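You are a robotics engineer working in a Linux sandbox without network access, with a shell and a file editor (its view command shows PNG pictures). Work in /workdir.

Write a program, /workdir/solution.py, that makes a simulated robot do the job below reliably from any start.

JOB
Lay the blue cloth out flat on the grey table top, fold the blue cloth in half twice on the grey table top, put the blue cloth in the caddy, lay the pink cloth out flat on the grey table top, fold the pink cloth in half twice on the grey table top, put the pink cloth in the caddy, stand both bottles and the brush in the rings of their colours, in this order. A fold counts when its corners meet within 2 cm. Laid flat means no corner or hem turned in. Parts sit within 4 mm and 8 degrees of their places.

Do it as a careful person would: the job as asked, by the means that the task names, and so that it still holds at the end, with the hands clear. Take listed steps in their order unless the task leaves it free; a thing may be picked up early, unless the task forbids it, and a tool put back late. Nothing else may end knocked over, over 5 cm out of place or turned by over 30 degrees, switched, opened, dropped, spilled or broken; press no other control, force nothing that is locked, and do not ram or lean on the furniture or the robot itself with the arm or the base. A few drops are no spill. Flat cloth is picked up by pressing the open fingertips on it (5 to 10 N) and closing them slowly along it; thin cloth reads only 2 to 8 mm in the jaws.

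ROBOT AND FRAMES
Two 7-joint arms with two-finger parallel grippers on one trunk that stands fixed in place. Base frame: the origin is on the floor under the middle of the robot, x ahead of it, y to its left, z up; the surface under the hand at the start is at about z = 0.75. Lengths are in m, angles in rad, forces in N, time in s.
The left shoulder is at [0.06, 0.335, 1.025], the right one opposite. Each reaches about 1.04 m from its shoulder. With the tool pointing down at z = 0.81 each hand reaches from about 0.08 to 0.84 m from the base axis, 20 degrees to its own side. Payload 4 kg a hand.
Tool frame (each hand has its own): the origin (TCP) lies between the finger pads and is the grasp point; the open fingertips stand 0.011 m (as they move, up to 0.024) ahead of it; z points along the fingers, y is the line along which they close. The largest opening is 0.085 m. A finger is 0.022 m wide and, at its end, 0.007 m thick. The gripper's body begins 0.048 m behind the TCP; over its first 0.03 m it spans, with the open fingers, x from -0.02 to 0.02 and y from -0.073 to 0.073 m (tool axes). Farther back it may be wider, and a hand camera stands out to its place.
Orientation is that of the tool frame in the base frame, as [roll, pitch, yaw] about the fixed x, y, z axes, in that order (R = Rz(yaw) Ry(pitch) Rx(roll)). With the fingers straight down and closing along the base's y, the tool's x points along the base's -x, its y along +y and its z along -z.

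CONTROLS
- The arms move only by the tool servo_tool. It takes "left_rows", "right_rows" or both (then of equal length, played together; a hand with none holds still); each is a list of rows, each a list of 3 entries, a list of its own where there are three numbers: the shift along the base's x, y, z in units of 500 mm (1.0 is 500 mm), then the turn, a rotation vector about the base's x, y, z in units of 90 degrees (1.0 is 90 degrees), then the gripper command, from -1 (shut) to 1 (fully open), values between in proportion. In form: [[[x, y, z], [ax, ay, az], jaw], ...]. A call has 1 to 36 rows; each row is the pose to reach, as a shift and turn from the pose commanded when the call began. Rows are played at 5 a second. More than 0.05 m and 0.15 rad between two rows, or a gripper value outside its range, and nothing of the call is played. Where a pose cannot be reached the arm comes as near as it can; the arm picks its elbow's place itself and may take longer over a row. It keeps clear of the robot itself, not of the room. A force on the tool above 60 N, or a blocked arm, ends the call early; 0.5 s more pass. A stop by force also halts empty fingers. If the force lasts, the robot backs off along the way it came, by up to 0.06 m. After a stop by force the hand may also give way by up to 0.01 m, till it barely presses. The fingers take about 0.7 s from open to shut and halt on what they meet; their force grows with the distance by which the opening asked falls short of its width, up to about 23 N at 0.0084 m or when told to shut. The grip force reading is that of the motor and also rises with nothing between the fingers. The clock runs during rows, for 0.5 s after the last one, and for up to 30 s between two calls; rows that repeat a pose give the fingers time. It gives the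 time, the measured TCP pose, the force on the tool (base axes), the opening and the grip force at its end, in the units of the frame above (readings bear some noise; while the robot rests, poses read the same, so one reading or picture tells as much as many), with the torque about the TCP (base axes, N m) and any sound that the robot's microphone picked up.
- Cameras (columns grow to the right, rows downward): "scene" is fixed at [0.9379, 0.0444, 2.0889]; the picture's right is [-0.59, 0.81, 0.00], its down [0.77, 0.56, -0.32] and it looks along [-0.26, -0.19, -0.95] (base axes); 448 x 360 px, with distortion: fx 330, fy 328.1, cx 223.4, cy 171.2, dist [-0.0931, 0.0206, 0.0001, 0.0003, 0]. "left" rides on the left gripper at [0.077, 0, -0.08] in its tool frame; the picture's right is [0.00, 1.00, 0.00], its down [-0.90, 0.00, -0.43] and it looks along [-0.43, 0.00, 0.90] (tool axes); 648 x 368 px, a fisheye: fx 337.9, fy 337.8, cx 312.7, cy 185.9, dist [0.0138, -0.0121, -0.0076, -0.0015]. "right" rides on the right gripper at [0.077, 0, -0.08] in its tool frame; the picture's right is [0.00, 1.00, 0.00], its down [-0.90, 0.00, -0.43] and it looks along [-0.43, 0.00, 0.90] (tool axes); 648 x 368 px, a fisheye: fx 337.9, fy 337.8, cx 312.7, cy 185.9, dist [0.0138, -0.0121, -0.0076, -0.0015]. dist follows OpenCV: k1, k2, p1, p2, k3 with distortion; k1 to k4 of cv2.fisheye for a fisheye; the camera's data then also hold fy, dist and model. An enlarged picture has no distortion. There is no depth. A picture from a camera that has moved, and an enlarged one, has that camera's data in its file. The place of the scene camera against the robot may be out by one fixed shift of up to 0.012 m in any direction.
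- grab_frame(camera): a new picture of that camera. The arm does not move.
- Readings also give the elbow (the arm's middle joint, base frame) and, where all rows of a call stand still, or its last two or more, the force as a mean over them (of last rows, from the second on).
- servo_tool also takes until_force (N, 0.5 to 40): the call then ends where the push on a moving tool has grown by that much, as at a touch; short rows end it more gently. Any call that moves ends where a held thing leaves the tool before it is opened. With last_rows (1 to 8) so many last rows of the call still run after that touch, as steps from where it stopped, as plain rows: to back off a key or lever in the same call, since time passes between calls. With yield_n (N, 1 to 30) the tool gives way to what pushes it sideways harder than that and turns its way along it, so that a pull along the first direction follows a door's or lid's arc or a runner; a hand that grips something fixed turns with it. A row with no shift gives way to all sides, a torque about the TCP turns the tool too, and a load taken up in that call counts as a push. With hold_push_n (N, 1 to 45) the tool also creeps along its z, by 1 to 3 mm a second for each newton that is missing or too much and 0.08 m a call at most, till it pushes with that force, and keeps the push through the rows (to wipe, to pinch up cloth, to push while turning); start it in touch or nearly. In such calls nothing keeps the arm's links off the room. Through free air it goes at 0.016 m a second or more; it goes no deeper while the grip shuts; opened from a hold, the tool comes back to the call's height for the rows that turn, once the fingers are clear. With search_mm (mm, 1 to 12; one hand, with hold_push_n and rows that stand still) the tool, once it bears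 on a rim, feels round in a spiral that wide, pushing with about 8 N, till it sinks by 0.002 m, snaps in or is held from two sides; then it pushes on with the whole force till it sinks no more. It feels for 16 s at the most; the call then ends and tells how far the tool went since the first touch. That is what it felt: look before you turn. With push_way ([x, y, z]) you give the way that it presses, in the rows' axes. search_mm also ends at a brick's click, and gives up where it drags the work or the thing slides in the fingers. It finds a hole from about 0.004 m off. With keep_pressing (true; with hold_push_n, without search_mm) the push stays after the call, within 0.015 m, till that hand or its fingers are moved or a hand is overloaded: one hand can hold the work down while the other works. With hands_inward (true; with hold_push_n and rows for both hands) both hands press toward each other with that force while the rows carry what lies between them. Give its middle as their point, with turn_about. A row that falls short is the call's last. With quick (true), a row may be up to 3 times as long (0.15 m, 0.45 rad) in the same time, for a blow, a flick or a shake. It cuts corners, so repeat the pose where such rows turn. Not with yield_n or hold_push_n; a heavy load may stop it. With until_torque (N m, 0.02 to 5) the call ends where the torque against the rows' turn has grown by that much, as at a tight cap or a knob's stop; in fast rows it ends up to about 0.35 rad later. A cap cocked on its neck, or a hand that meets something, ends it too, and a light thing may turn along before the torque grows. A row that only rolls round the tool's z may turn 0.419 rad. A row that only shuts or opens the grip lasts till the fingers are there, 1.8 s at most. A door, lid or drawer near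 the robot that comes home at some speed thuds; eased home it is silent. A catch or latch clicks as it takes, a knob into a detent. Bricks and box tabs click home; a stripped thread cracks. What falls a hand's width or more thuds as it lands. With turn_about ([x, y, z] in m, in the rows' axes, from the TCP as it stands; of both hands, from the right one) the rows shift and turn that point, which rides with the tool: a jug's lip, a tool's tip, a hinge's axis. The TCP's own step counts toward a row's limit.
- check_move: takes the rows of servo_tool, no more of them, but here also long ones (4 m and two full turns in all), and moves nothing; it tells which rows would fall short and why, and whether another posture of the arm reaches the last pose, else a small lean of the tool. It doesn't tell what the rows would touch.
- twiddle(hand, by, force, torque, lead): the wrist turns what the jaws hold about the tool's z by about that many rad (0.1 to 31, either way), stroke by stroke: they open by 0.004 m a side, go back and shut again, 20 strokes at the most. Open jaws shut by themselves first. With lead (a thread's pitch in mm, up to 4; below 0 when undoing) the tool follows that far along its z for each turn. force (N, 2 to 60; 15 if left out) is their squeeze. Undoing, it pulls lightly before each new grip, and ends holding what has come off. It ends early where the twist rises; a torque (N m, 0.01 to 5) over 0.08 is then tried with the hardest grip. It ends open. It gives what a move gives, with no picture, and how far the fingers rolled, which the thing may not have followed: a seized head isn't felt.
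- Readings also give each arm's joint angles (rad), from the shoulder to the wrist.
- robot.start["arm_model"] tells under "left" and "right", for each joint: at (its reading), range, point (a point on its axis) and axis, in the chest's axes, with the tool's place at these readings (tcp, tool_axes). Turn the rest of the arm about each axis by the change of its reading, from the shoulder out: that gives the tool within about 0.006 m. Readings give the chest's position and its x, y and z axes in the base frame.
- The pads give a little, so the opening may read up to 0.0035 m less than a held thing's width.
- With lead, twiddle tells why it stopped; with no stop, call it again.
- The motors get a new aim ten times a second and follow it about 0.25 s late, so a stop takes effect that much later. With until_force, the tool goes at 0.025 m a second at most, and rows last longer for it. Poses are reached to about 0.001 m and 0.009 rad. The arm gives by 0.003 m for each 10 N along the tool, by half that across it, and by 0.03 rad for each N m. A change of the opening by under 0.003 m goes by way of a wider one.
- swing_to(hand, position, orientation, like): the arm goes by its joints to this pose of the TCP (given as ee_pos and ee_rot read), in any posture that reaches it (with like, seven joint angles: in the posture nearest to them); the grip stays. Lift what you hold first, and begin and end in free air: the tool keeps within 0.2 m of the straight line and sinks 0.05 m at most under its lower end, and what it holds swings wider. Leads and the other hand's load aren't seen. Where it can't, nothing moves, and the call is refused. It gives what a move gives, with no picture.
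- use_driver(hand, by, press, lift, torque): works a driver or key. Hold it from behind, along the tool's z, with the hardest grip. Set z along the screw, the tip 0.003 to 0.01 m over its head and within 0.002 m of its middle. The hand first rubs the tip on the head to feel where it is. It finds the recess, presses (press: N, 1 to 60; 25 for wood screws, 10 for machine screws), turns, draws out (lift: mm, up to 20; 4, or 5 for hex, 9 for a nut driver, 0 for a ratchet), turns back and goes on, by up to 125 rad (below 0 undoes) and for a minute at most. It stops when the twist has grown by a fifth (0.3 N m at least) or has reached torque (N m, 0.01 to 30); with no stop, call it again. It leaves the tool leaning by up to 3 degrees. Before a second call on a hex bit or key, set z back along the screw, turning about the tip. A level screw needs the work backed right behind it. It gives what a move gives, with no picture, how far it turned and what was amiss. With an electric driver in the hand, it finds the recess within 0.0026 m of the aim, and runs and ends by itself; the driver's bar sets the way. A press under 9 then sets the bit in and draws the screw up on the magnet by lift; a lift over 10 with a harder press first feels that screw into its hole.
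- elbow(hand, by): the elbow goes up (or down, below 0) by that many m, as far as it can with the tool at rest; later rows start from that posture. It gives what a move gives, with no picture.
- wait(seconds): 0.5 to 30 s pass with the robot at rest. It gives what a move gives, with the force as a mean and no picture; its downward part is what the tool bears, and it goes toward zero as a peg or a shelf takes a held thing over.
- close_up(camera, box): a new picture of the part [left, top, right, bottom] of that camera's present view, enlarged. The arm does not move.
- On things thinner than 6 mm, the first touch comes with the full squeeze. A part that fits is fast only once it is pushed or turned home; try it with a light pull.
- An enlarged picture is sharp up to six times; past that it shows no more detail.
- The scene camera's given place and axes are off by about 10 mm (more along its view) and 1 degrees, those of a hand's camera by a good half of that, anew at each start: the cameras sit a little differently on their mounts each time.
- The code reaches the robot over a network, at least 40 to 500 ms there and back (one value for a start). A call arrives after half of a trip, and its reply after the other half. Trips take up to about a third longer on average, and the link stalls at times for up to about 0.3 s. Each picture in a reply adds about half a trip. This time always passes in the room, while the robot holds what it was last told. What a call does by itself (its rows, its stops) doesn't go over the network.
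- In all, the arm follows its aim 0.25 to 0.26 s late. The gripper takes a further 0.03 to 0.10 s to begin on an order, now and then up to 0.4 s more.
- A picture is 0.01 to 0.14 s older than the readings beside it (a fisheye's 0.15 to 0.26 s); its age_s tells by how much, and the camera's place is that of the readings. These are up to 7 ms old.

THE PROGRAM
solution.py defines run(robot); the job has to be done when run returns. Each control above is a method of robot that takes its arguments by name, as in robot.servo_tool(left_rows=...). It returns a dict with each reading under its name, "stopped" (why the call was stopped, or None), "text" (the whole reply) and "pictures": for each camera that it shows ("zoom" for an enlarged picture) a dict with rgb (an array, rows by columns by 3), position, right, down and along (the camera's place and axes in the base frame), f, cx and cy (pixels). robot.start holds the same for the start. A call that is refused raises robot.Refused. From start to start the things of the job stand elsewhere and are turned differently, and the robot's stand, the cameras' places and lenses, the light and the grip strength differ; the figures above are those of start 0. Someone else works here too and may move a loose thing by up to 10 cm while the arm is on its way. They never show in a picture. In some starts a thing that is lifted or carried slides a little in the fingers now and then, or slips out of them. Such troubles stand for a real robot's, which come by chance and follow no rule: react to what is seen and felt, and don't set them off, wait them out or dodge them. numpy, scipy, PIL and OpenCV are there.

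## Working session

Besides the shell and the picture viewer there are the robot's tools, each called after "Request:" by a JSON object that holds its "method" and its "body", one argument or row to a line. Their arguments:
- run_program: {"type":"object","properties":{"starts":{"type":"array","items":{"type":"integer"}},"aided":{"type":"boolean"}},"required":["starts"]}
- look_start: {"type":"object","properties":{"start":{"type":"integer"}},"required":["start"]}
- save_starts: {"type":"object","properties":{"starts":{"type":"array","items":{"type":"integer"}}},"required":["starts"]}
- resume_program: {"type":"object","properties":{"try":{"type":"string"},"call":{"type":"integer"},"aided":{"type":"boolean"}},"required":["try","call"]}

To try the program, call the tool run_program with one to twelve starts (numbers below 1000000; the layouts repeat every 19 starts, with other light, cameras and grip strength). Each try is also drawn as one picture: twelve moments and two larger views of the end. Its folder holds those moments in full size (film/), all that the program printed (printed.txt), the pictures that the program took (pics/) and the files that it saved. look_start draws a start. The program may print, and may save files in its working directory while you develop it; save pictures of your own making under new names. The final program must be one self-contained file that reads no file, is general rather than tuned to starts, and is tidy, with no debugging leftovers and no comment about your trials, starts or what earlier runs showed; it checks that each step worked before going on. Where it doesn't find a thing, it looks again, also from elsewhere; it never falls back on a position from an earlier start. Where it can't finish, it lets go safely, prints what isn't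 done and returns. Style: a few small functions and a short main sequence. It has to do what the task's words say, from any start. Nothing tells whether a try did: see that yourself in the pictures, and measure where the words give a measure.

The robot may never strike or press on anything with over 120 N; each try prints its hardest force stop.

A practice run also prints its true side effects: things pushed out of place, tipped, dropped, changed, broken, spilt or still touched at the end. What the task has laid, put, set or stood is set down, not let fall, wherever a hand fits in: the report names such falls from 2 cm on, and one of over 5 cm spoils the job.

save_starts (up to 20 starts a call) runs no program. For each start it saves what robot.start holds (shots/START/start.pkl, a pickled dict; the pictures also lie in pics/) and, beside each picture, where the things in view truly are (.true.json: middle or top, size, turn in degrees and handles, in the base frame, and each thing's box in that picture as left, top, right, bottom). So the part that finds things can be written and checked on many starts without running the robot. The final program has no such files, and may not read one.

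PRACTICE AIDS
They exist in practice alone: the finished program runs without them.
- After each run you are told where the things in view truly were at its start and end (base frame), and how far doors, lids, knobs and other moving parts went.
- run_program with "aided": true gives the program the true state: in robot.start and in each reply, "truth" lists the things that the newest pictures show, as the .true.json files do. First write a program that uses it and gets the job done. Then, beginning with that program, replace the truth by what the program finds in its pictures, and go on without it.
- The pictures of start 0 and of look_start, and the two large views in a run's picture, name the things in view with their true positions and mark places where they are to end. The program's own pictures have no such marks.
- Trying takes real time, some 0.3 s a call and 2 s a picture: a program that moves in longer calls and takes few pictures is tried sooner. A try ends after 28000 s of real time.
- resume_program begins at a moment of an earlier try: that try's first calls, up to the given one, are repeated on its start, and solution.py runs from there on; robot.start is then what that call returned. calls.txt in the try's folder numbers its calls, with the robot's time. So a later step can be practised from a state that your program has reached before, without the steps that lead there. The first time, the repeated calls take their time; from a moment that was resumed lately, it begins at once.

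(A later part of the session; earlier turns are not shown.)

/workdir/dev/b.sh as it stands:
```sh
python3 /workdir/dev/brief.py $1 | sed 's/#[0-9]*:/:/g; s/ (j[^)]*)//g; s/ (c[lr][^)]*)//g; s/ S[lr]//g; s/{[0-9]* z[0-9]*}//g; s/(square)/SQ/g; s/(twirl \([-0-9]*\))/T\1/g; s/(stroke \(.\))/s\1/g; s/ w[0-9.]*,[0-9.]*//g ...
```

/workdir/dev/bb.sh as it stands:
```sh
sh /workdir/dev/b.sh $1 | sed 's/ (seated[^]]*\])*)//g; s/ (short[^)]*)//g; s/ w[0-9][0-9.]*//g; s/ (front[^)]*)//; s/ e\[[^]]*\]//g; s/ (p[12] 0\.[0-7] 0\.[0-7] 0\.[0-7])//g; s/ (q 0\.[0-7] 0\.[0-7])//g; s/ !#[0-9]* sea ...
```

Request:
{"method": "run_program", "body": {
  "starts": [57,58,59,60,62,63,64,65,66,68,71,73],
  "aided": true
}}

```text
start 57: the program ran to its end; ended at 913 s after 425 calls; force stops 0; side effects: none; picture: runs/093_start57/film.png
truly, at the start (base frame, m): blue cloth middle [0.459, 0.261, 0.766], its own corners [[0.471, 0.272, 0.751], [0.48, 0.179, 0.751], [0.438, 0.265, 0.786], [0.472, 0.394, 0.752]], 31% lying open; grey table top top [0.75, -0.1, 0.75], turned 90.0 degrees; caddy top [0.572, -0.365, 0.754], turned -90.0 degrees; pink cloth middle [0.72, 0.175, 0.767], its own corners [[0.639, 0.203, 0.751], [0.68, 0.13, 0.751], [0.837, 0.171, 0.752], [0.807, 0.206, 0.754]], 22% lying open; spray bottle middle [0.379, -0.553, 0.81], turned 123.0 degrees; polish bottle middle [0.619, -0.582, 0.795], turned -88.0 degrees; dusting brush middle [0.44, -0.643, 0.798], turned -67.0 degrees; panel caddy middle [0.572, -0.388, 0.77], turned -90.0 degrees
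truly, at the end (base frame, m): blue cloth middle [0.649, -0.359, 0.757], its own corners [[0.584, -0.297, 0.755], [0.586, -0.295, 0.761], [0.582, -0.297, 0.757], [0.581, -0.301, 0.756]], 27% lying open; grey table top top [0.75, -0.1, 0.75], turned 90.0 degrees; caddy top [0.572, -0.368, 0.754], turned -90.0 degrees; pink cloth middle [0.493, -0.359, 0.758], its own corners [[0.432, -0.295, 0.755], [0.426, -0.302, 0.755], [0.427, -0.295, 0.755], [0.432, -0.301, 0.759]], 26% lying open; spray bottle middle [0.379, -0.553, 0.81], turned 123.0 degrees; polish bottle middle [0.619, -0.582, 0.795], turned -88.0 degrees; dusting brush middle [0.44, -0.643, 0.798], turned -67.0 degrees; panel caddy middle [0.572, -0.391, 0.77], turned -90.0 degrees

start 58: the program ran to its end; ended at 1207 s after 522 calls; force stops 0; side effects: none; picture: runs/093_start58/film.png
truly, at the start (base frame, m): blue cloth middle [0.435, 0.304, 0.766], its own corners [[0.438, 0.297, 0.751], [0.404, 0.204, 0.751], [0.419, 0.311, 0.787], [0.508, 0.367, 0.751]], 28% lying open; grey table top top [0.7, -0.05, 0.75], turned 90.0 degrees; caddy top [0.522, -0.315, 0.754], turned -90.0 degrees; pink cloth middle [0.669, 0.222, 0.769], its own corners [[0.591, 0.275, 0.751], [0.611, 0.179, 0.751], [0.791, 0.217, 0.751], [0.75, 0.266, 0.763]], 22% lying open; spray bottle middle [0.401, -0.499, 0.81], turned -179.0 degrees; polish bottle middle [0.642, -0.571, 0.795], turned -23.0 degrees; dusting brush middle [0.482, -0.511, 0.798], turned -154.0 degrees; panel caddy middle [0.522, -0.338, 0.77], turned -90.0 degrees
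truly, at the end (base frame, m): blue cloth middle [0.6, -0.303, 0.757], its own corners [[0.533, -0.24, 0.759], [0.536, -0.242, 0.76], [0.539, -0.241, 0.755], [0.536, -0.244, 0.756]], 25% lying open; grey table top top [0.7, -0.05, 0.75], turned 90.0 degrees; caddy top [0.522, -0.315, 0.754], turned -90.0 degrees; pink cloth middle [0.445, -0.304, 0.758], its own corners [[0.381, -0.241, 0.755], [0.386, -0.239, 0.755], [0.385, -0.239, 0.757], [0.382, -0.24, 0.756]], 26% lying open; spray bottle middle [0.401, -0.499, 0.81], turned -179.0 degrees; polish bottle middle [0.642, -0.571, 0.795], turned -23.0 degrees; dusting brush middle [0.482, -0.511, 0.798], turned -154.0 degrees; panel caddy middle [0.522, -0.338, 0.77], turned -90.0 degrees

start 59: the program ran to its end; ended at 938 s after 414 calls; force stops 0; side effects: none; picture: runs/093_start59/film.png
truly, at the start (base frame, m): blue cloth middle [0.361, 0.481, 0.768], its own corners [[0.377, 0.495, 0.751], [0.392, 0.423, 0.761], [0.373, 0.483, 0.801], [0.404, 0.559, 0.751]], 27% lying open; grey table top top [0.65, 0.1, 0.75], turned 90.0 degrees; caddy top [0.472, -0.165, 0.754], turned -90.0 degrees; pink cloth middle [0.599, 0.326, 0.767], its own corners [[0.555, 0.405, 0.751], [0.559, 0.309, 0.751], [0.697, 0.229, 0.751], [0.672, 0.368, 0.757]], 28% lying open; spray bottle middle [0.287, -0.34, 0.81], turned -95.0 degrees; polish bottle middle [0.521, -0.364, 0.795], turned 34.0 degrees; dusting brush middle [0.481, -0.429, 0.798], turned 127.0 degrees; panel caddy middle [0.472, -0.188, 0.77], turned -90.0 degrees
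truly, at the end (base frame, m): blue cloth middle [0.548, -0.173, 0.758], its own corners [[0.485, -0.113, 0.762], [0.486, -0.103, 0.755], [0.481, -0.122, 0.755], [0.485, -0.113, 0.756]], 26% lying open; grey table top top [0.65, 0.1, 0.75], turned 90.0 degrees; caddy top [0.472, -0.168, 0.754], turned -90.0 degrees; pink cloth middle [0.389, -0.167, 0.758], its own corners [[0.322, -0.11, 0.759], [0.322, -0.11, 0.758], [0.328, -0.103, 0.769], [0.333, -0.098, 0.764]], 27% lying open; spray bottle middle [0.287, -0.34, 0.81], turned -95.0 degrees; polish bottle middle [0.521, -0.364, 0.795], turned 34.0 degrees; dusting brush middle [0.481, -0.429, 0.798], turned 127.0 degrees; panel caddy middle [0.472, -0.192, 0.77], turned -90.0 degrees

start 60: the program ran to its end; ended at 1346 s after 579 calls; force stops 0; side effects: none; picture: runs/093_start60/film.png
truly, at the start (base frame, m): blue cloth middle [0.482, 0.33, 0.771], its own corners [[0.495, 0.346, 0.751], [0.488, 0.262, 0.751], [0.444, 0.346, 0.797], [0.565, 0.426, 0.751]], 27% lying open; grey table top top [0.75, 0.05, 0.75], turned 90.0 degrees; caddy top [0.572, -0.215, 0.754], turned -90.0 degrees; pink cloth middle [0.713, 0.38, 0.763], its own corners [[0.659, 0.441, 0.751], [0.67, 0.365, 0.751], [0.8, 0.276, 0.751], [0.736, 0.299, 0.771]], 24% lying open; spray bottle middle [0.405, -0.441, 0.81], turned -8.0 degrees; polish bottle middle [0.62, -0.503, 0.795], turned 30.0 degrees; dusting brush middle [0.48, -0.426, 0.798], turned 63.0 degrees; panel caddy middle [0.572, -0.238, 0.77], turned -90.0 degrees
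truly, at the end (base frame, m): blue cloth middle [0.65, -0.202, 0.757], its own corners [[0.588, -0.137, 0.762], [0.591, -0.137, 0.755], [0.587, -0.14, 0.755], [0.587, -0.138, 0.758]], 26% lying open; grey table top top [0.75, 0.05, 0.75], turned 90.0 degrees; caddy top [0.572, -0.215, 0.754], turned -90.0 degrees; pink cloth middle [0.489, -0.207, 0.758], its own corners [[0.431, -0.138, 0.756], [0.424, -0.143, 0.755], [0.422, -0.14, 0.758], [0.423, -0.162, 0.76]], 25% lying open; spray bottle middle [0.405, -0.441, 0.81], turned -8.0 degrees; polish bottle middle [0.62, -0.503, 0.795], turned 30.0 degrees; dusting brush middle [0.48, -0.426, 0.798], turned 63.0 degrees; panel caddy middle [0.572, -0.238, 0.77], turned -90.0 degrees
Stopped: the pink cloth is not folded in the caddy. Not done: pink cloth, polish bottle, spray bottle, brush.

start 62: the program ran to its end; ended at 1143 s after 475 calls; force stops 0; side effects: none; picture: runs/093_start62/film.png
truly, at the start (base frame, m): blue cloth middle [0.425, 0.339, 0.772], its own corners [[0.422, 0.344, 0.751], [0.38, 0.241, 0.751], [0.364, 0.308, 0.775], [0.488, 0.398, 0.751]], 26% lying open; grey table top top [0.7, 0.05, 0.75], turned 90.0 degrees; caddy top [0.522, -0.215, 0.754], turned -90.0 degrees; pink cloth middle [0.648, 0.31, 0.765], its own corners [[0.597, 0.372, 0.751], [0.613, 0.289, 0.751], [0.729, 0.2, 0.751], [0.736, 0.335, 0.757]], 29% lying open; spray bottle middle [0.369, -0.431, 0.81], turned 168.0 degrees; polish bottle middle [0.559, -0.424, 0.795], turned 92.0 degrees; dusting brush middle [0.443, -0.436, 0.798], turned -8.0 degrees; panel caddy middle [0.522, -0.238, 0.77], turned -90.0 degrees
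truly, at the end (base frame, m): blue cloth middle [0.6, -0.216, 0.758], its own corners [[0.541, -0.146, 0.764], [0.538, -0.156, 0.76], [0.533, -0.157, 0.757], [0.531, -0.168, 0.755]], 27% lying open; grey table top top [0.7, 0.05, 0.75], turned 90.0 degrees; caddy top [0.522, -0.216, 0.754], turned -90.0 degrees; pink cloth middle [0.574, 0.431, 0.762], its own corners [[0.555, 0.496, 0.751], [0.603, 0.505, 0.756], [0.713, 0.397, 0.764], [0.571, 0.391, 0.756]], 29% lying open; spray bottle middle [0.369, -0.431, 0.81], turned 168.0 degrees; polish bottle middle [0.559, -0.424, 0.795], turned 92.0 degrees; dusting brush middle [0.443, -0.436, 0.798], turned -8.0 degrees; panel caddy middle [0.522, -0.239, 0.77], turned -90.0 degrees
Stopped: the blue cloth is not folded in the caddy. Not done: blue cloth, pink cloth, polish bottle, spray bottle, brush.

start 63: the program ran to its end; ended at 1049 s after 523 calls; force stops 0; side effects: none; picture: runs/093_start63/film.png
truly, at the start (base frame, m): blue cloth middle [0.502, 0.325, 0.768], its own corners [[0.487, 0.328, 0.75], [0.522, 0.232, 0.751], [0.475, 0.324, 0.786], [0.547, 0.396, 0.751]], 26% lying open; grey table top top [0.8, 0.0, 0.75], turned 90.0 degrees; caddy top [0.622, -0.265, 0.754], turned -90.0 degrees; pink cloth middle [0.726, 0.273, 0.767], its own corners [[0.648, 0.304, 0.751], [0.676, 0.23, 0.751], [0.846, 0.251, 0.751], [0.802, 0.329, 0.754]], 27% lying open; spray bottle middle [0.45, -0.465, 0.81], turned -89.0 degrees; polish bottle middle [0.63, -0.496, 0.795], turned 54.0 degrees; dusting brush middle [0.521, -0.492, 0.798], turned -50.0 degrees; panel caddy middle [0.622, -0.288, 0.77], turned -90.0 degrees
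truly, at the end (base frame, m): blue cloth middle [0.709, -0.265, 0.758], its own corners [[0.643, -0.195, 0.755], [0.656, -0.195, 0.757], [0.659, -0.197, 0.755], [0.643, -0.208, 0.757]], 25% lying open; grey table top top [0.8, 0.0, 0.75], turned 90.0 degrees; caddy top [0.622, -0.265, 0.754], turned -90.0 degrees; pink cloth middle [0.542, -0.263, 0.757], its own corners [[0.479, -0.217, 0.759], [0.475, -0.192, 0.758], [0.475, -0.19, 0.755], [0.484, -0.21, 0.755]], 28% lying open; spray bottle middle [0.45, -0.465, 0.81], turned -89.0 degrees; polish bottle middle [0.63, -0.496, 0.795], turned 54.0 degrees; dusting brush middle [0.521, -0.492, 0.798], turned -50.0 degrees; panel caddy middle [0.622, -0.288, 0.77], turned -90.0 degrees
Stopped: the pink cloth is not folded in the caddy. Not done: pink cloth, polish bottle, spray bottle, brush.

start 64: the program ran to its end; ended at 1030 s after 503 calls; force stops 0; side effects: none; picture: runs/093_start64/film.png
truly, at the start (base frame, m): blue cloth middle [0.349, 0.467, 0.768], its own corners [[0.352, 0.482, 0.751], [0.35, 0.39, 0.751], [0.322, 0.464, 0.79], [0.407, 0.59, 0.751]], 30% lying open; grey table top top [0.65, 0.1, 0.75], turned 90.0 degrees; caddy top [0.472, -0.165, 0.754], turned -90.0 degrees; pink cloth middle [0.603, 0.378, 0.769], its own corners [[0.514, 0.423, 0.751], [0.571, 0.344, 0.751], [0.729, 0.384, 0.751], [0.641, 0.407, 0.769]], 20% lying open; spray bottle middle [0.37, -0.355, 0.81], turned -87.0 degrees; polish bottle middle [0.556, -0.435, 0.795], turned -174.0 degrees; dusting brush middle [0.597, -0.361, 0.798], turned 16.0 degrees; panel caddy middle [0.472, -0.188, 0.77], turned -90.0 degrees
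truly, at the end (base frame, m): blue cloth middle [0.547, -0.152, 0.757], its own corners [[0.481, -0.092, 0.756], [0.484, -0.088, 0.762], [0.478, -0.092, 0.758], [0.481, -0.094, 0.757]], 26% lying open; grey table top top [0.65, 0.1, 0.75], turned 90.0 degrees; caddy top [0.472, -0.166, 0.754], turned -90.0 degrees; pink cloth middle [0.456, 0.021, 0.755], its own corners [[0.521, -0.032, 0.753], [0.52, -0.053, 0.751], [0.512, -0.049, 0.754], [0.507, -0.036, 0.751]], 27% lying open; spray bottle middle [0.37, -0.355, 0.81], turned -87.0 degrees; polish bottle middle [0.556, -0.435, 0.795], turned -174.0 degrees; dusting brush middle [0.597, -0.361, 0.798], turned 16.0 degrees; panel caddy middle [0.472, -0.19, 0.77], turned -90.0 degrees
Stopped: the pink cloth is not folded in the caddy. Not done: pink cloth, polish bottle, spray bottle, brush.

start 65: the program ran to its end; ended at 863 s after 402 calls; force stops 0; side effects: none; picture: runs/093_start65/film.png
truly, at the start (base frame, m): blue cloth middle [0.363, 0.306, 0.767], its own corners [[0.393, 0.299, 0.751], [0.368, 0.232, 0.751], [0.343, 0.324, 0.782], [0.433, 0.421, 0.751]], 29% lying open; grey table top top [0.7, 0.0, 0.75], turned 90.0 degrees; caddy top [0.522, -0.265, 0.754], turned -90.0 degrees; pink cloth middle [0.664, 0.29, 0.766], its own corners [[0.612, 0.369, 0.751], [0.613, 0.274, 0.751], [0.763, 0.219, 0.751], [0.749, 0.304, 0.755]], 25% lying open; spray bottle middle [0.481, -0.472, 0.81], turned -4.0 degrees; polish bottle middle [0.413, -0.526, 0.795], turned -159.0 degrees; dusting brush middle [0.355, -0.466, 0.798], turned -165.0 degrees; panel caddy middle [0.522, -0.288, 0.77], turned -90.0 degrees
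truly, at the end (base frame, m): blue cloth middle [0.605, -0.254, 0.757], its own corners [[0.543, -0.193, 0.755], [0.544, -0.19, 0.756], [0.546, -0.189, 0.763], [0.548, -0.189, 0.756]], 26% lying open; grey table top top [0.7, 0.0, 0.75], turned 90.0 degrees; caddy top [0.522, -0.265, 0.754], turned -90.0 degrees; pink cloth middle [0.446, -0.253, 0.758], its own corners [[0.381, -0.19, 0.758], [0.387, -0.19, 0.759], [0.382, -0.192, 0.755], [0.38, -0.194, 0.757]], 26% lying open; spray bottle middle [0.481, -0.472, 0.81], turned -4.0 degrees; polish bottle middle [0.413, -0.526, 0.795], turned -159.0 degrees; dusting brush middle [0.355, -0.466, 0.798], turned -165.0 degrees; panel caddy middle [0.522, -0.288, 0.77], turned -90.0 degrees

start 66: the program ran to its end; ended at 1877 s after 761 calls; force stops 0; side effects: none; picture: runs/093_start66/film.png
truly, at the start (base frame, m): blue cloth middle [0.477, 0.29, 0.768], its own corners [[0.486, 0.304, 0.751], [0.509, 0.229, 0.756], [0.486, 0.31, 0.782], [0.515, 0.418, 0.751]], 31% lying open; grey table top top [0.75, -0.05, 0.75], turned 90.0 degrees; caddy top [0.572, -0.315, 0.754], turned -90.0 degrees; pink cloth middle [0.727, 0.277, 0.767], its own corners [[0.65, 0.295, 0.751], [0.702, 0.241, 0.751], [0.854, 0.24, 0.751], [0.782, 0.353, 0.754]], 30% lying open; spray bottle middle [0.512, -0.562, 0.81], turned 56.0 degrees; polish bottle middle [0.412, -0.576, 0.795], turned -147.0 degrees; dusting brush middle [0.664, -0.53, 0.798], turned -167.0 degrees; panel caddy middle [0.572, -0.338, 0.77], turned -90.0 degrees
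truly, at the end (base frame, m): blue cloth middle [0.645, -0.32, 0.758], its own corners [[0.577, -0.258, 0.76], [0.578, -0.263, 0.757], [0.582, -0.255, 0.755], [0.587, -0.257, 0.762]], 26% lying open; grey table top top [0.75, -0.05, 0.75], turned 90.0 degrees; caddy top [0.572, -0.32, 0.754], turned -90.0 degrees; pink cloth middle [0.491, -0.317, 0.758], its own corners [[0.432, -0.245, 0.761], [0.436, -0.244, 0.76], [0.429, -0.259, 0.76], [0.428, -0.261, 0.76]], 27% lying open; spray bottle middle [0.512, -0.562, 0.81], turned 56.0 degrees; polish bottle middle [0.412, -0.576, 0.795], turned -147.0 degrees; dusting brush middle [0.664, -0.53, 0.798], turned -167.0 degrees; panel caddy middle [0.572, -0.344, 0.77], turned -90.0 degrees
Stopped: the pink cloth is not folded in the caddy. Not done: pink cloth, polish bottle, spray bottle, brush.

start 68: the program ran to its end; ended at 1191 s after 536 calls; force stops 0; side effects: none; picture: runs/093_start68/film.png
truly, at the start (base frame, m): blue cloth middle [0.436, 0.144, 0.766], its own corners [[0.45, 0.117, 0.751], [0.409, 0.06, 0.751], [0.415, 0.149, 0.78], [0.508, 0.253, 0.751]], 31% lying open; grey table top top [0.7, -0.1, 0.75], turned 90.0 degrees; caddy top [0.522, -0.365, 0.754], turned -90.0 degrees; pink cloth middle [0.685, 0.169, 0.765], its own corners [[0.606, 0.187, 0.751], [0.673, 0.145, 0.751], [0.807, 0.158, 0.751], [0.749, 0.232, 0.756]], 26% lying open; spray bottle middle [0.375, -0.606, 0.81], turned 175.0 degrees; polish bottle middle [0.55, -0.559, 0.795], turned 77.0 degrees; dusting brush middle [0.482, -0.604, 0.798], turned -145.0 degrees; panel caddy middle [0.522, -0.388, 0.77], turned -90.0 degrees
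truly, at the end (base frame, m): blue cloth middle [0.601, -0.354, 0.757], its own corners [[0.536, -0.293, 0.756], [0.54, -0.29, 0.76], [0.534, -0.291, 0.76], [0.534, -0.297, 0.758]], 26% lying open; grey table top top [0.7, -0.1, 0.75], turned 90.0 degrees; caddy top [0.522, -0.365, 0.754], turned -90.0 degrees; pink cloth middle [0.444, -0.352, 0.757], its own corners [[0.378, -0.29, 0.757], [0.383, -0.289, 0.756], [0.384, -0.287, 0.761], [0.379, -0.289, 0.758]], 27% lying open; spray bottle middle [0.375, -0.606, 0.81], turned 175.0 degrees; polish bottle middle [0.55, -0.559, 0.795], turned 77.0 degrees; dusting brush middle [0.482, -0.604, 0.798], turned -145.0 degrees; panel caddy middle [0.522, -0.388, 0.77], turned -90.0 degrees

start 71: the program ran to its end; ended at 857 s after 379 calls; force stops 0; side effects: none; picture: runs/093_start71/film.png
truly, at the start (base frame, m): blue cloth middle [0.448, 0.39, 0.767], its own corners [[0.468, 0.42, 0.75], [0.461, 0.337, 0.761], [0.494, 0.38, 0.771], [0.503, 0.508, 0.751]], 30% lying open; grey table top top [0.75, 0.05, 0.75], turned 90.0 degrees; caddy top [0.572, -0.215, 0.754], turned -90.0 degrees; pink cloth middle [0.718, 0.288, 0.767], its own corners [[0.654, 0.357, 0.751], [0.69, 0.27, 0.751], [0.824, 0.218, 0.751], [0.81, 0.322, 0.754]], 24% lying open; spray bottle middle [0.409, -0.465, 0.81], turned 55.0 degrees; polish bottle middle [0.475, -0.488, 0.795], turned -49.0 degrees; dusting brush middle [0.534, -0.412, 0.798], turned 164.0 degrees; panel caddy middle [0.572, -0.238, 0.77], turned -90.0 degrees
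truly, at the end (base frame, m): blue cloth middle [0.651, -0.21, 0.757], its own corners [[0.584, -0.15, 0.755], [0.587, -0.147, 0.755], [0.591, -0.144, 0.757], [0.59, -0.146, 0.755]], 27% lying open; grey table top top [0.75, 0.05, 0.75], turned 90.0 degrees; caddy top [0.572, -0.218, 0.754], turned -90.0 degrees; pink cloth middle [0.489, -0.209, 0.757], its own corners [[0.425, -0.145, 0.755], [0.43, -0.145, 0.763], [0.43, -0.144, 0.764], [0.427, -0.143, 0.755]], 26% lying open; spray bottle middle [0.409, -0.465, 0.81], turned 55.0 degrees; polish bottle middle [0.475, -0.488, 0.795], turned -49.0 degrees; dusting brush middle [0.534, -0.412, 0.798], turned 164.0 degrees; panel caddy middle [0.572, -0.242, 0.77], turned -90.0 degrees

start 73: the program ran to its end; ended at 794 s after 368 calls; force stops 0; side effects: none; picture: runs/093_start73/film.png
truly, at the start (base frame, m): blue cloth middle [0.509, 0.434, 0.771], its own corners [[0.515, 0.445, 0.751], [0.514, 0.364, 0.754], [0.488, 0.458, 0.79], [0.587, 0.515, 0.751]], 27% lying open; grey table top top [0.8, 0.1, 0.75], turned 90.0 degrees; caddy top [0.622, -0.165, 0.754], turned -90.0 degrees; pink cloth middle [0.743, 0.467, 0.765], its own corners [[0.669, 0.495, 0.751], [0.732, 0.446, 0.751], [0.868, 0.435, 0.751], [0.806, 0.519, 0.753]], 26% lying open; spray bottle middle [0.497, -0.365, 0.81], turned -149.0 degrees; polish bottle middle [0.756, -0.383, 0.795], turned 154.0 degrees; dusting brush middle [0.596, -0.387, 0.798], turned 62.0 degrees; panel caddy middle [0.622, -0.188, 0.77], turned -90.0 degrees
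truly, at the end (base frame, m): blue cloth middle [0.703, -0.159, 0.758], its own corners [[0.643, -0.097, 0.764], [0.638, -0.097, 0.758], [0.641, -0.096, 0.757], [0.645, -0.093, 0.756]], 25% lying open; grey table top top [0.8, 0.1, 0.75], turned 90.0 degrees; caddy top [0.622, -0.166, 0.754], turned -90.0 degrees; pink cloth middle [0.546, -0.166, 0.758], its own corners [[0.487, -0.095, 0.76], [0.492, -0.108, 0.76], [0.492, -0.094, 0.755], [0.488, -0.098, 0.759]], 26% lying open; spray bottle middle [0.497, -0.365, 0.81], turned -149.0 degrees; polish bottle middle [0.756, -0.383, 0.795], turned 154.0 degrees; dusting brush middle [0.596, -0.387, 0.798], turned 62.0 degrees; panel caddy middle [0.622, -0.189, 0.77], turned -90.0 degrees
```

```bash
cd /workdir; python3 dev/lay.py 093; sh dev/bb.sh 093
```

```text
57:030 v0 l[140/29 132/1]-8,3,7 r[139/28 128/1]-1,-5,1  
      F2 3,-7,0 2,0,0 -2,2,5 w [0.0024] -> stowed 2,-4,1 1,0,2 -3,2,6 k042
57:068 v0 l[142/31 141/12 138/8 132/1]-7,10,6 r[129/27 131/17 127/4 121/0]3,-4,14  
      F2 8,-7,0 7,2,0 6,-13,3 w [0.0028] -> stowed 6,-7,0 5,0,0 0,-6,4 k082
58:037 v0 l[141/32 134/12 130/12 130/9]-5,6,0 r[136/30 134/7 134/-0 130/-0]7,-7,0  
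      F2 5,-6,1 8,3,3 8,-6,3 w [0.0021] -> stowed 3,-2,1 6,2,4 3,-1,5 k053
58:079 v0 l[125/22 125/20]-7,1,12 r[143/31 129/1]-5,-7,-2  
      F2 4,-5,0 -1,0,0 -6,5,1 w [0.0021] -> stowed 5,-2,0 4,-1,1 1,0,2 k091
59:036 v3 l[138/30 133/6 129/1]-12,0,4 r[142/27 128/1 127/0]-1,-8,4  
      F2 2,-14,1 -2,-1,1 -3,1,7 w [0.0031] -> stowed 6,-20,0 2,-11,1 2,-10,7 k048
59:067 v3 l[113/19 118/20 118/20]-15,3,3 r[131/21 128/9 128/3]1,-9,0  
      F2 6,-3,0 7,-1,1 7,-2,2 w [0.0024] -> stowed 5,-5,5 11,-12,-6 11,-12,-5 k081
60:032 v3 l[129/26 129/19 128/16 128/15]-9,2,2 r[131/27 129/14 129/5 130/0]3,-5,4  
      F2 3,-4,0 2,4,2 2,4,5 w [0.0025] -> stowed 4,-3,0 4,-1,3 3,0,7 k044
60:089 v3 l[142/28 144/12 140/5 138/3]-9,7,-1 r[131/30 131/18 123/4 121/5]14,-4,15  
      F2 8,-10,0 2,5,0 2,-13,6 w [0.0024] -> stowed 7,-5,-1 9,-2,2 8,-24,4 k101
62:030 v2 l[131/25 133/12 129/0]-4,-2,1 r[139/32 133/6 129/0]-4,-1,2  
      F2 1,-5,0 12,4,0 9,9,1 w [0.0026] -> stowed 11,-18,0 28,-15,0 31,-14,0 k042
62:073 v2 l[134/30 134/16 129/10 128/6]-3,2,-11 r[131/29 131/18 131/9 123/1]4,-3,2  
      F2 8,-18,-2 4,-3,0 0,0,1 w [0.003] -> stowed 10,-22,-9 8,-11,-7 3,-10,-4 k085
63:048 v2 r[136/33 130/11 129/1 129/2]-1,-1,4  
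      F2 -2,0,-2 12,0,-2 8,1,1 w [0.0031] -> stowed -3,-2,-2 13,0,-2 13,-13,0 k060
63:090 v2 l[150/44 149/8 142/0]18,-1,0 r[132/28 121/13 119/12]11,-10,1  
      F2 19,-3,0 19,-6,1 1,1,4 w [0.0022] -> stowed 9,20,0 9,18,3 5,-7,4 k107
64:030 v3 l[137/33 134/20 133/16 130/15]-17,2,15 r[131/30 130/18 129/9 129/3]1,0,0  
      F2 1,-6,1 6,-1,2 2,-1,3 w [0.0024] -> stowed 3,-18,1 13,-20,0 10,-19,3 k042
64:059 v3 l[125/18 130/21 128/18 129/17]-13,-16,21 r[131/29 127/21 128/21 128/22]-8,-2,4  
      F2 1,-3,0 2,2,1 -4,5,6 w [0.002] -> stowed 0,-2,1 3,0,2 -3,4,6 k071
65:034 v0 l[126/27 126/24 126/20 125/18]-3,-3,4 r[130/26 129/14 128/6 129/1]0,-7,2  
      F2 6,-5,-1 7,0,-1 0,3,6 w [0.0025] -> stowed 5,-4,-1 4,-1,0 2,0,7 k048
65:068 v0 l[119/14 133/15 132/6 131/7]2,1,8 r[142/31 131/2 131/-2 132/-1]2,-2,2  
      F2 0,3,1 -4,12,0 -8,9,2 w [0.0024] -> stowed 2,-2,2 1,2,3 -5,2,4 k080
66:031 v2 r[135/27 131/5 130/1 128/3]-2,0,0  
      F2 2,-5,1 8,-5,2 4,-4,3 w [0.0028] -> stowed 0,-1,0 14,-18,2 8,-17,3 k043
66:090 v2 l[139/29 144/9 140/6 139/3]-7,2,10 r[136/29 132/7 131/2 130/1]-4,3,2  
      F2 3,-9,3 2,4,2 -6,7,6 w [0.0089] -> stowed 4,-8,2 5,-3,5 -5,-2,7 k102
66:124 v2 l[138/34 135/10 132/-1]-1,4,1 r[143/30 136/3 134/1]-2,-8,1  
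      F2 3,-2,0 6,-8,2 3,-4,3 w [0.0026] -> stowed 4,-1,1 8,-17,0 7,-15,0 k136
68:045 v0 l[144/29 134/8 133/5 133/4]-17,-7,5 r[135/29 129/7 128/1 128/1]-1,0,0  
      F2 3,-6,0 2,2,2 -4,4,2 w [0.0019] -> stowed 2,-4,2 2,2,4 -4,3,4 k059
68:082 v0 l[133/30 134/11 129/0]-3,4,1 r[142/36 133/18 128/14]-15,-9,6  
      F2 6,-2,0 5,-1,1 0,5,5 w [0.0023] -> stowed 5,-1,1 4,0,2 -1,2,5 k094
71:034 v1 l[144/30 138/5 131/2]-6,6,0 r[132/30 132/16 133/1]1,-11,7  
      F2 5,-6,0 0,5,0 -5,5,2 w [0.0022] -> stowed 6,-4,0 3,-2,0 -1,2,2 k046
71:064 v1 l[132/28 132/18 130/17 129/16]-3,0,1 r[131/28 132/15 132/4 132/3]1,-7,1  
      F2 0,-3,0 -6,3,5 -7,4,6 w [0.0026] -> stowed 2,-2,0 -3,-2,8 -3,-1,9 k076
73:029 v0 l[141/26 128/-0]-2,4,0 r[142/33 133/1]-4,-2,5  
      F2 2,-2,0 7,-9,0 -7,-3,6 w [0.0021] -> stowed 4,-4,1 7,-4,2 2,-5,8 k041
73:057 v0 l[130/25 129/24 129/27]-15,-2,9 r[136/29 134/6 130/-1]7,-5,4  
      F2 5,-7,4 1,7,0 -2,1,4 w [0.0022] -> stowed 4,-4,4 5,-1,5 0,-14,5 k069
[[ 0.2  0.4  0.1]
 [ 2.3 -4.6  0.5]
 [ 3.4 -7.   0. ]] [[3.2 6.4 1.9]
 [4.6 8.3 2.7]
 [5.1 6.8 2.2]]
093_start57 (v0) 
  pink t=35 4:24 
  blue t=62 6:31 8:39 14:39 20:39 21:95 22:99 23:99 SQ 24:100 25:100 30:51{F1 5,11} S 31:51{F1 5,10} 32:51{F1 5,11} 37:26{F2 11} s1 38:26{F2 11} T93 41:26{F2 11} 42:26{F2 9} (p3 0.2 0.2 0.1) 
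  pink t=427 44:30 !#217 gather l m22  46:21 T-58 47:22 48:64 49:98 50:94 51:94 T179 52:80 53:86 54:85 55:86 SQ 56:88 57:96 SQ 58:99 59:100 68:51{F1 14,15} S 69:52{F1 11,12} (q 0.8 0.5) 70:52{F1 11,11} 77:27{F2 16} s1 78:27{F2 15} T98 81:27{F2 16} 82:27{F2 9} (p3 0.3 0.2 0.2)
093_start58 (v0) 
  pink t=35 4:25 
  blue t=69 6:29 8:45 14:45 20:45 T-74 21:46 22:52 T61 23:53 24:88 T-92 25:92 26:94 SQ 27:100 28:100 37:52{F1 10,8} S 38:52{F1 11,9} 39:52{F1 13,9} 40:51{F1 13,8} 41:51{F1 10,9} 48:26{F2 10} s1 49:27{F2 10} T94 52:27{F2 11} 53:27{F2 7} (p3 0.1 0.2 0.1) 
  pink t=558 55:28 57:29 58:30 59:23 61:43 62:49 63:80 T74 64:69 65:82 66:82 SQ 67:90 T90 68:83 69:87 70:88 SQ 71:90 72:92 SQ 73:100 74:100 79:51{F1 14,9} (p2 0.2 0.5 1.8) S 80:51{F1 9,9} (p2 0.1 0.4 1.0) 81:52{F1 8,9} 86:28{F2 13} s1 87:28{F2 14} T91 90:28{F2 14} 91:27{F2 5} (p3 0.4 0.3 0.1)
093_start59 (v3) 
  pink t=31 4:29 
  blue t=65 6:27 7:34 12:34 17:34 22:33 23:45 24:76 T-80 25:75 26:77 27:77 SQ 28:100 29:100 36:51{F1 13,9} S 37:51{F1 14,8} 38:51{F1 14,9} 43:26{F2 16} s1 44:26{F2 17} T94 47:26{F2 16} 48:26{F2 21} (p3 0.9 0.2 1.1) 
  pink t=524 50:26 52:24 54:45 55:72 T-20 56:73 57:96 58:96 SQ 59:99 60:99 67:50{F1 9,16} (q 0.8 0.3) S 68:51{F1 9,10} 69:51{F1 9,11} 76:27{F2 7} s1 77:26{F2 8} T96 80:27{F2 8} 81:28{F2 17} (p3 0.8 0.2 0.9) (q 1.2 0.4)
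093_start60 (v3) 
  blue t=34 4:29 5:37 10:37 15:39 16:44 17:46 18:80 T72 19:76 20:99 21:100 SQ 22:100 23:100 32:51{F1 9,7} S 33:51{F1 4,7} 34:51{F1 3,8} 39:26{F2 11} s1 40:26{F2 9} T90 43:26{F2 9} 44:26{F2 8} (p3 0.2 0.2 0.1) 
  pink t=491 46:25 48:29 49:76 50:90 SQ 51:100 s1 52:100 53:100 60:53{F1 23,13} (p1 1.0 0.3 0.2) (q 1.3 0.8) S 61:53{F1 23,12} (p1 1.0 0.3 0.3) (q 1.2 0.8) S 62:53{F1 23,11} (p1 1.0 0.3 0.3) (q 1.2 0.8) (AGAIN) 64:53{F1 23,11} 66:28 67:58 68:57 69:57 70:55 71:51 72:48 74:44 75:85 76:84 SQ 77:97 78:100 SQ 79:100 80:100 89:53{F1 11,21} (q 1.0 0.5) S 90:53{F1 11,20} (q 0.9 0.6) 91:53{F1 13,22} 96:27{F2 17} (p1 0.6 1.0 0.2) s1 97:27{F2 19} (p1 0.6 1.0 0.2) T95 100:27{F2 20} 101:26{F2 26} (p3 0.2 4.8 0.6) (AGAIN) (STOPPED the pink cloth is not folded in the caddy)
093_start62 (v2) 
  pink t=35 4:30 
  blue t=65 6:27 7:39 12:39 17:39 18:65 19:99 20:99 SQ 21:100 22:100 23:100 30:51{F1 5,5} S 31:51{F1 5,5} 32:51{F1 6,5} 37:27{F2 16} s1 38:27{F2 16} T94 41:27{F2 15} 42:28{F2 34} (p3 1.8 7.4 1.2) (q 1.4 1.1) (AGAIN) 44:28{F2 34} 45:24{F1 22,22} 46:51{F1 41,22} 48:54 50:50{F1 16,39} 52:47{F1 26,31} 54:46 56:45 57:56 T-67 58:55 59:95 T-82 60:90 61:92 62:91 SQ 63:97 64:97 73:48{F1 5,12} (q 0.9 0.4) S 74:51{F1 6,15} (p2 0.4 0.2 0.9) 75:52{F1 8,17} 80:26{F2 20} s1 81:27{F2 20} T95 84:27{F2 21} 85:27{F2 26} (p3 1.1 0.2 1.4) (AGAIN) (STOPPED the blue cloth is not folded in the caddy)
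093_start63 (v2) 
  pink t=36 4:32 
  blue t=63 6:32 8:35 14:35 20:36 26:36 27:53 T62 28:52 29:87 T-84 30:82 31:86 SQ 32:97 T-91 33:89 34:91 SQ 35:94 36:99 37:99 SQ 38:100 39:100 48:52{F1 9,4} S 49:52{F1 8,3} 50:52{F1 8,2} 55:27{F2 14} s1 56:27{F2 14} T95 59:26{F2 14} 60:26{F2 20} (p3 0.4 0.2 0.1) 
  pink t=628 62:25 64:22 70:22 76:22 77:70 T-58 78:73 79:98 s1 80:99 81:99 SQ 82:100 83:100 90:51{F1 15,18} (p1 0.8 0.3 0.1) S 91:51{F1 14,18} (p1 0.8 0.3 0.1) 92:52{F1 15,19} 101:28{F2 21} (p1 0.3 0.9 0.1) (q 1.0 0.5) s1 102:29{F2 21} (p1 0.3 0.8 0.2) (q 0.9 0.5) T105 105:28{F2 20} T4 106:28{F2 20} 107:29{F2 28} (p3 0.3 2.6 0.3) (q 1.5 0.5) (AGAIN) (STOPPED the pink cloth is not folded in the caddy)
093_start64 (v3) 
  pink t=32 4:21 
  blue t=62 6:32 7:36 12:36 17:37 18:98 19:100 SQ 20:100 21:100 30:52{F1 1,23} (p2 0.4 0.5 0.9) S 31:52{F1 1,16} 32:52{F1 1,17} 37:26{F2 7} s1 38:26{F2 7} T94 41:26{F2 7} 42:28{F2 24} (p3 1.4 8.2 1.3) (q 1.5 0.8) (AGAIN) 44:28{F2 24} 45:39 46:88 47:100 48:99 SQ 49:100 50:100 59:51{F1 9,29} (p2 0.1 0.7 1.5) (p1 0.0 1.2 0.6) S 60:51{F1 4,16} 61:51{F1 3,14} 66:27{F2 11} s1 67:27{F2 11} T93 70:27{F2 11} 71:27{F2 8} (p3 0.5 0.2 0.3) 
  pink t=719 73:23 75:24 76:48 T68 77:49 78:96 79:97 SQ 80:100 s2 81:100 82:99 89:51{F1 12,14} (q 0.8 0.2) S 90:52{F1 15,13} 91:51{F1 13,14} 96:28{F2 22} (p1 0.3 1.6 0.2) 97:28{F2 22} (p1 0.3 1.6 0.2) s1 98:28{F2 21} (p1 0.3 1.3 0.2) (AGAIN) (STOPPED the pink cloth is not folded in the caddy)
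093_start65 (v0) 
  pink t=34 4:25 
  blue t=64 6:28 7:43 12:43 17:43 19:43 20:44 21:94 22:97 23:97 SQ 24:100 25:100 34:51{F1 7,6} S 35:51{F1 8,5} 36:52{F1 7,4} 43:26{F2 13} s1 44:26{F2 12} T90 47:26{F2 11} 48:26{F2 9} (p3 0.4 0.2 0.1) 
  pink t=506 51:18 52:33 54:60 55:98 s0 56:98 57:99 SQ 58:100 59:100 68:50{F1 3,8} (q 0.8 0.3) S 69:50{F1 3,6} (q 0.8 0.3) 70:51{F1 3,8} 75:27{F2 13} s1 76:27{F2 13} T96 79:27{F2 13} 80:27{F2 8} (p3 0.3 0.2 0.1)
093_start66 (v2) 
  pink t=39 4:36 
  blue t=67 6:35 7:42 12:42 17:40 18:100 s1 s2 19:100 20:100 SQ 21:100 22:100 31:52{F1 2,8} S 32:52{F1 1,7} 33:52{F1 2,6} 38:27{F2 9} s1 39:27{F2 10} T93 42:27{F2 10} 43:28{F2 23} (p3 1.5 4.5 1.0) (q 1.5 0.9) (AGAIN) 45:28{F2 23} 46:32 47:49 48:51 50:47 51:57 T-72 52:57 53:100 54:100 SQ 55:100 56:100 65:52{F1 22,20} (p1 1.2 0.2 0.4) (q 0.8 0.7) S 66:53{F1 14,20} (p1 1.2 0.2 0.4) (q 0.9 0.7) S 67:53{F1 15,20} (p1 1.2 0.2 0.4) (q 0.8 0.7) (AGAIN) 69:53{F1 15,20} 71:27{F1 26,39} 72:51 T67 73:49 74:51 T62 75:51 76:52 77:94 s2 78:95 79:98 SQ 80:100 81:100 90:52{F1 12,5} S 91:52{F1 12,5} 92:52{F1 12,4} 97:27{F2 18} s1 98:27{F2 19} T93 101:27{F2 19} 102:27{F2 12} (p3 0.3 0.2 0.1) 
  pink t=1392 104:30 106:26 108:48 109:88 110:98 111:98 SQ 112:100 s1 s3 113:100 114:100 SQ 115:100 s0 116:100 117:100 124:52{F1 4,8} S 125:52{F1 5,8} 126:53{F1 3,10} 131:28{F2 10} s1 132:28{F2 10} T90 135:28{F2 12} 136:28{F2 19} (p3 0.6 5.5 1.3) (q 1.7 0.3) (AGAIN) (STOPPED the pink cloth is not folded in the caddy)
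093_start68 (v0) !#7 travel r m107  
  pink t=47 4:28 
  blue t=75 6:32 8:34 14:34 20:33 21:64 22:64 T76 23:64 24:89 T-82 25:76 26:83 28:83 T178 29:83 30:88 31:88 SQ 32:97 33:100 SQ 34:100 s1 s3 35:100 36:100 45:52{F1 1,19} (p2 0.3 0.3 1.7) S 46:52{F1 2,15} (p2 0.4 0.3 1.4) S 47:52{F1 2,8} 48:52{F1 1,9} 49:52{F1 2,9} 54:27{F2 12} s1 55:27{F2 12} T92 58:27{F2 13} SOUND the right forearm leant on something, up to 24 N 59:27{F2 9} (p3 0.2 0.3 0.1) 
  pink t=704 61:29 62:47 63:51 64:66 65:98 s3 66:100 T94 67:87 68:90 69:90 SQ 70:96 s0 71:96 72:100 SQ 73:100 s2 74:100 75:100 82:52{F1 5,18} (q 0.9 0.3) S 83:52{F1 6,10} (q 0.9 0.3) 84:52{F1 5,12} 89:28{F2 11} s1 90:28{F2 10} T93 93:28{F2 10} SOUND the right forearm leant on something, up to 25 N 94:27{F2 8} (p3 0.3 0.3 0.1)
093_start71 (v1) 
  pink t=44 4:30 
  blue t=71 6:35 7:32 12:32 17:32 22:33 23:63 24:99 25:100 SQ 26:100 27:100 34:52{F1 13,8} S 35:52{F1 12,8} 36:52{F1 13,7} 41:27{F2 14} s1 42:27{F2 15} T92 45:27{F2 15} 46:27{F2 9} (p3 0.4 0.2 0.1) 
  pink t=494 48:19 50:33 51:75 52:100 53:100 SQ 54:100 55:100 64:51{F1 7,3} S 65:52{F1 7,3} 66:52{F1 8,3} 71:27{F2 12} s1 72:27{F2 12} T93 75:27{F2 12} 76:27{F2 10} (p3 0.3 0.2 0.1)
093_start73 (v0) 
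  blue t=35 4:31 5:36 10:36 15:38 17:45 T57 18:47 19:79 20:93 21:90 SQ !#116 let_go l m38  !#116 let_go r m37  22:100 s2 23:100 24:100 29:51{F1 7,4} S 30:51{F1 6,4} 31:51{F1 8,3} 36:26{F2 16} (q 0.9 0.3) s1 37:26{F2 16} (q 0.9 0.3) T93 40:26{F2 16} 41:26{F2 10} (p3 0.3 0.4 0.1) (q 1.0 0.3) 
  pink t=470 43:27 45:31 46:64 47:100 48:100 SQ !#273 let_go r m27  49:100 50:100 57:52{F1 9,18} (p2 0.6 0.3 1.1) S 58:52{F1 9,10} 59:53{F1 10,12} 64:27{F2 15} s1 65:27{F2 15} T92 68:27{F2 14} 69:26{F2 15} (p3 0.2 0.9 0.3)
```

```bash
cd /workdir; grep -B7 -A3 "SOUND" runs/093_start68/log.txt | cut -c1-190 | head -24; grep -A1 SOUND runs/084*/log.txt | cut -c1-200; grep -B3 -A1 "NOTOK" runs/093_start68/log.txt | head -12 | cut -c1-330;  grep -B4 -A1 "#273 .*right" runs/093_start73/log.txt | cut -c1-400
```

```text
   #310 t=665 w1170 travel right 0.357 0.002 1.050 -90 -0 15 0.085 miss 2 w 0.0852 F [-0.8, 0.8, -0.1] q 0.6 0.2 -0.1 1.6 -0.2 1.2 0.9 elb -0.29  
   #312 pic 58 right
see_cloth (, blue, [0.3568, 0.0491]) -> arr
SEEN k058 #312 t=666 blue cover 0.27 [[134, 138, 135, 134], [1, 2, 4, 4], 4] [[0.424, 0.114, 0.753], [0.427, 0.11, 0.754], [0.425, 0.117, 0.754], [0.417, 0.118, 0.753]] 0.27 0.765
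NOTE jut 9 11
   #313 t=669 w1173 travel right 0.298 0.053 0.772 -91 28 -1 0.033 miss 1 w 0.0332 F [0.0, 0.1, -0.8] q 1.7 0.7 0.5 2.0 0.5 0.4 -0.3 elb -0.05  
   #314 t=671 w1175 gather right 0.298 0.053 0.744 -91 28 -1 0.033 miss 1 w 0.0332 F [0.3, 0.3, 1.6] q 1.7 0.8 0.4 2.0 0.6 0.3 -0.4 elb -0.03  
  SOUND the right forearm leant on something, up to 24 N
   #316 t=677 w1194 move right 0.313 0.053 0.752 -91 0 0 0.000 miss 2 w 0.0019 F [-2.6, -0.4, 7.6] q 0.8 0.7 -0.3 1.8 0.3 0.6 0.3 elb -0.13  
   #316 t=677 w1194 gather right 0.313 0.053 0.752 -91 0 0 0.000 miss 2 w 0.0019 F [-2.6, -0.4, 7.6] q 0.8 0.7 -0.3 1.8 0.3 0.6 0.3 elb -0.13  
   #317 t=678 w1197 gather right 0.325 0.053 0.772 -91 0 0 0.000 miss 2 w 0.0019 F [0.8, -0.2, -0.7] q 0.8 0.7 -0.3 1.8 0.3 0.7 0.3 elb -0.14  
--
   #523 t=1159 w1963 travel right 0.357 -0.001 1.050 -90 -0 15 0.085 miss 3 w 0.0853 F [-0.1, -1.0, 0.0] q 0.7 0.2 0.0 1.6 -0.2 1.2 1.0 elb -0.29  
   #525 pic 93 right
see_cloth (, pink, [0.3573, 0.0461]) -> arr
SEEN k093 #525 t=1161 pink cover 0.28 [[135, 137, 139, 137], [2, 1, 6, 5], 4] [[0.424, 0.116, 0.753], [0.427, 0.111, 0.752], [0.431, 0.11, 0.758], [0.425, 0.116, 0.753]] 0.26 0.767
NOTE jut 7 7
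   #526 t=1163 w1966 travel right 0.301 0.048 0.772 -90 28 -0 0.033 miss 4 w 0.0325 F [0.9, 0.6, -0.2] q 1.7 0.7 0.5 2.1 0.5 0.3 -0.2 elb -0.05  
   #527 t=1165 w1967 gather right 0.301 0.048 0.744 -90 28 -0 0.033 miss 1 w 0.0331 F [-0.3, -0.3, 5.2] q 1.7 0.8 0.5 2.1 0.6 0.3 -0.4 elb -0.03  
  SOUND the right forearm leant on something, up to 25 N
   #528 t=1170 w1985 gather right 0.316 0.048 0.752 -90 0 0 0.000 miss 2 w 0.0023 F [-1.1, 0.5, 8.5] q 0.8 0.7 -0.3 1.8 0.3 0.6 0.3 elb -0.13  
   #529 t=1171 w1988 gather right 0.328 0.048 0.772 -90 0 0 0.000 miss 3 w 0.0023 F [-0.1, 0.2, -0.7] q 0.8 0.7 -0.3 1.8 0.3 0.7 0.4 elb -0.14  
gather (, {right: ([0.3013, 0.0484, 0.7423, -90.0806, 28.0, -0.0394, 0.0327], [0.3013, 0.0484, 0.7423, -90.0806, 28.0, -0.0394, 0.0327], [0.3021, 0.0484, 0.7428, -90.0806, 28.0, -0.0394, 0.0
runs/084_start53/log.txt:  SOUND the right forearm leant on something, up to 20 N
runs/084_start53/log.txt-   #108 t=202 w310 travel left 0.343 0.122 0.776 270 15 -2 0.034 miss 1 w 0.0336 F [-0.6, -0.1, 0.4] q 1.0 0.5 0.3 2.4 0.1 0.1 -2.4 elb 0.17  
--
runs/084_start54/log.txt:  SOUND the right forearm leant on something, up to 16 N
runs/084_start54/log.txt-   #452 t=1027 w1741 move left 0.638 0.021 0.744 179 -2 0 0.075 miss 1 w 0.0757 F [-1.4, 1.6, 4.5] q 0.7 1.2 0.5 0.9 -0.5 1.2 -0.2 elb 0.10  
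   #4 t=8 w7 travel right 0.597 -0.529 1.050 -90 -0 15 0.085 miss 1 w 0.085 F [-0.1, -0.3, 0.0] q 2.3 -0.9 2.0 0.6 0.6 1.9 1.7 elb -0.56  
   #6 pic 1 right
caddy_in (pic) -> [0.5203, -0.3607, 0.2828]
   #7 t=14 w12 travel right 0.220 -0.060 0.768 0 0 0 0.000 miss 107 w 0.0 F [0.2, -0.1, 0.9] q 3.1 -0.7 1.6 2.2 0.8 1.1 1.2 elb -0.34 NOTOK 
   #7 t=14 w12 travel left 0.520 0.200 1.010 250 0 0 0.085 miss 1 w 0.0852 F [0.4, 1.0, 1.5] q 0.9 0.6 1.2 1.4 -0.6 1.5 -1.0 elb 0.14 NOTOK 
     TEXT right hand out of reach, approached as far as the arm can: row 10 (row 10: joint 1 at its end (1 is at the shoulder); short by 0.018 m and 0.052 rad) | left joints allow a turn about the tool's z of: [4.538, -2.443] | right joints allow a turn about the tool's z of: [4.363, -1.92]
   #8 t=17 w14 travel right 0.520 -0.330 1.010 -150 0 0 0.085 miss 3 w 0.0846 F [1.4, 1.0, 0.1] q 2.5 -0.5 2.1 1.4 0.4 1.4 0.2 elb -0.44  
  SWING {'hand': 'right', 'position': [0.52, -0.32999999999999996, 1.034], 'orientation': [3.141592653589793, 4.440892098500626e-16, 0.5235987755982989], 'like': [0.3, 0.4, 0.1, 1.4, 0, 1.35, 0.17453292519943295]} [0.2136, -0.3481, 1.4184]
   #10 t=28 w21 travel right 0.220 -0.060 0.768 0 0 0 0.000 miss 3 w 0.0 F [-0.5, -0.4, 0.0] q 0.6 0.6 -0.5 2.3 0.7 0.5 1.4 elb -0.20  
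   #11 t=33 w24 feel_front right 0.520 -0.060 0.738 0 0 0 0.000 miss 231 w 0.0 F [0.1, -0.6, -0.9] q 0.5 0.7 -0.5 2.2 0.7 0.5 1.6 elb -0.21 NOTOK in row 3 (right hand): the force on the tool changed by as much as was a
   #12 t=36 w26 feel_front right 0.289 -0.063 0.738 -0 -0 -0 0.000 miss 1 w 0.0 F [-6.6, 0.1, 1.1] q 0.5 0.7 -0.5 2.2 0.7 0.5 1.6 elb -0.21  
--
   #272 t=599 w1182 move right 0.669 0.011 0.770 -270 0 2 0.000 miss 2 w 0.0019 F [0.3, 0.8, -0.5] q 0.6 1.2 0.5 0.7 -0.5 1.3 -1.9 elb -0.10  
   #272 t=599 w1182 carry_edge left 0.669 0.240 0.770 270 0 -2 0.000 miss 2 w 0.0015 F [0.1, 0.7, -0.5] q 0.1 1.0 -0.1 1.1 0.1 1.0 -1.7 elb 0.31  
   #272 t=599 w1182 carry_edge right 0.669 0.011 0.770 -270 0 2 0.000 miss 2 w 0.0019 F [0.3, 0.8, -0.5] q 0.6 1.2 0.5 0.7 -0.5 1.3 -1.9 elb -0.10  
   #273 t=602 w1185 let_go left 0.719 0.240 0.800 270 0 -2 0.050 miss 13 w 0.0504 F [1.3, -0.1, 0.3] q 0.1 1.1 -0.1 0.8 0.1 1.2 -1.7 elb 0.31 NOTOK 
   #273 t=602 w1185 let_go right 0.719 0.011 0.800 -270 0 2 0.050 miss 27 w 0.0501 F [-0.4, 0.0, 0.3] q 0.5 1.4 0.6 0.0 -0.7 1.7 -2.0 elb -0.15 NOTOK 
     TEXT right hand out of reach, approached as far as the arm can: row 8 (row 8: joint 4 at its end (1 is at the shoulder); short by 0.013 m and 0.0 rad) | left joints allow a turn about the tool's z of: [5.061, -1.571] | right joints allow a turn about the tool's z of: [1.047, -5.061]
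```

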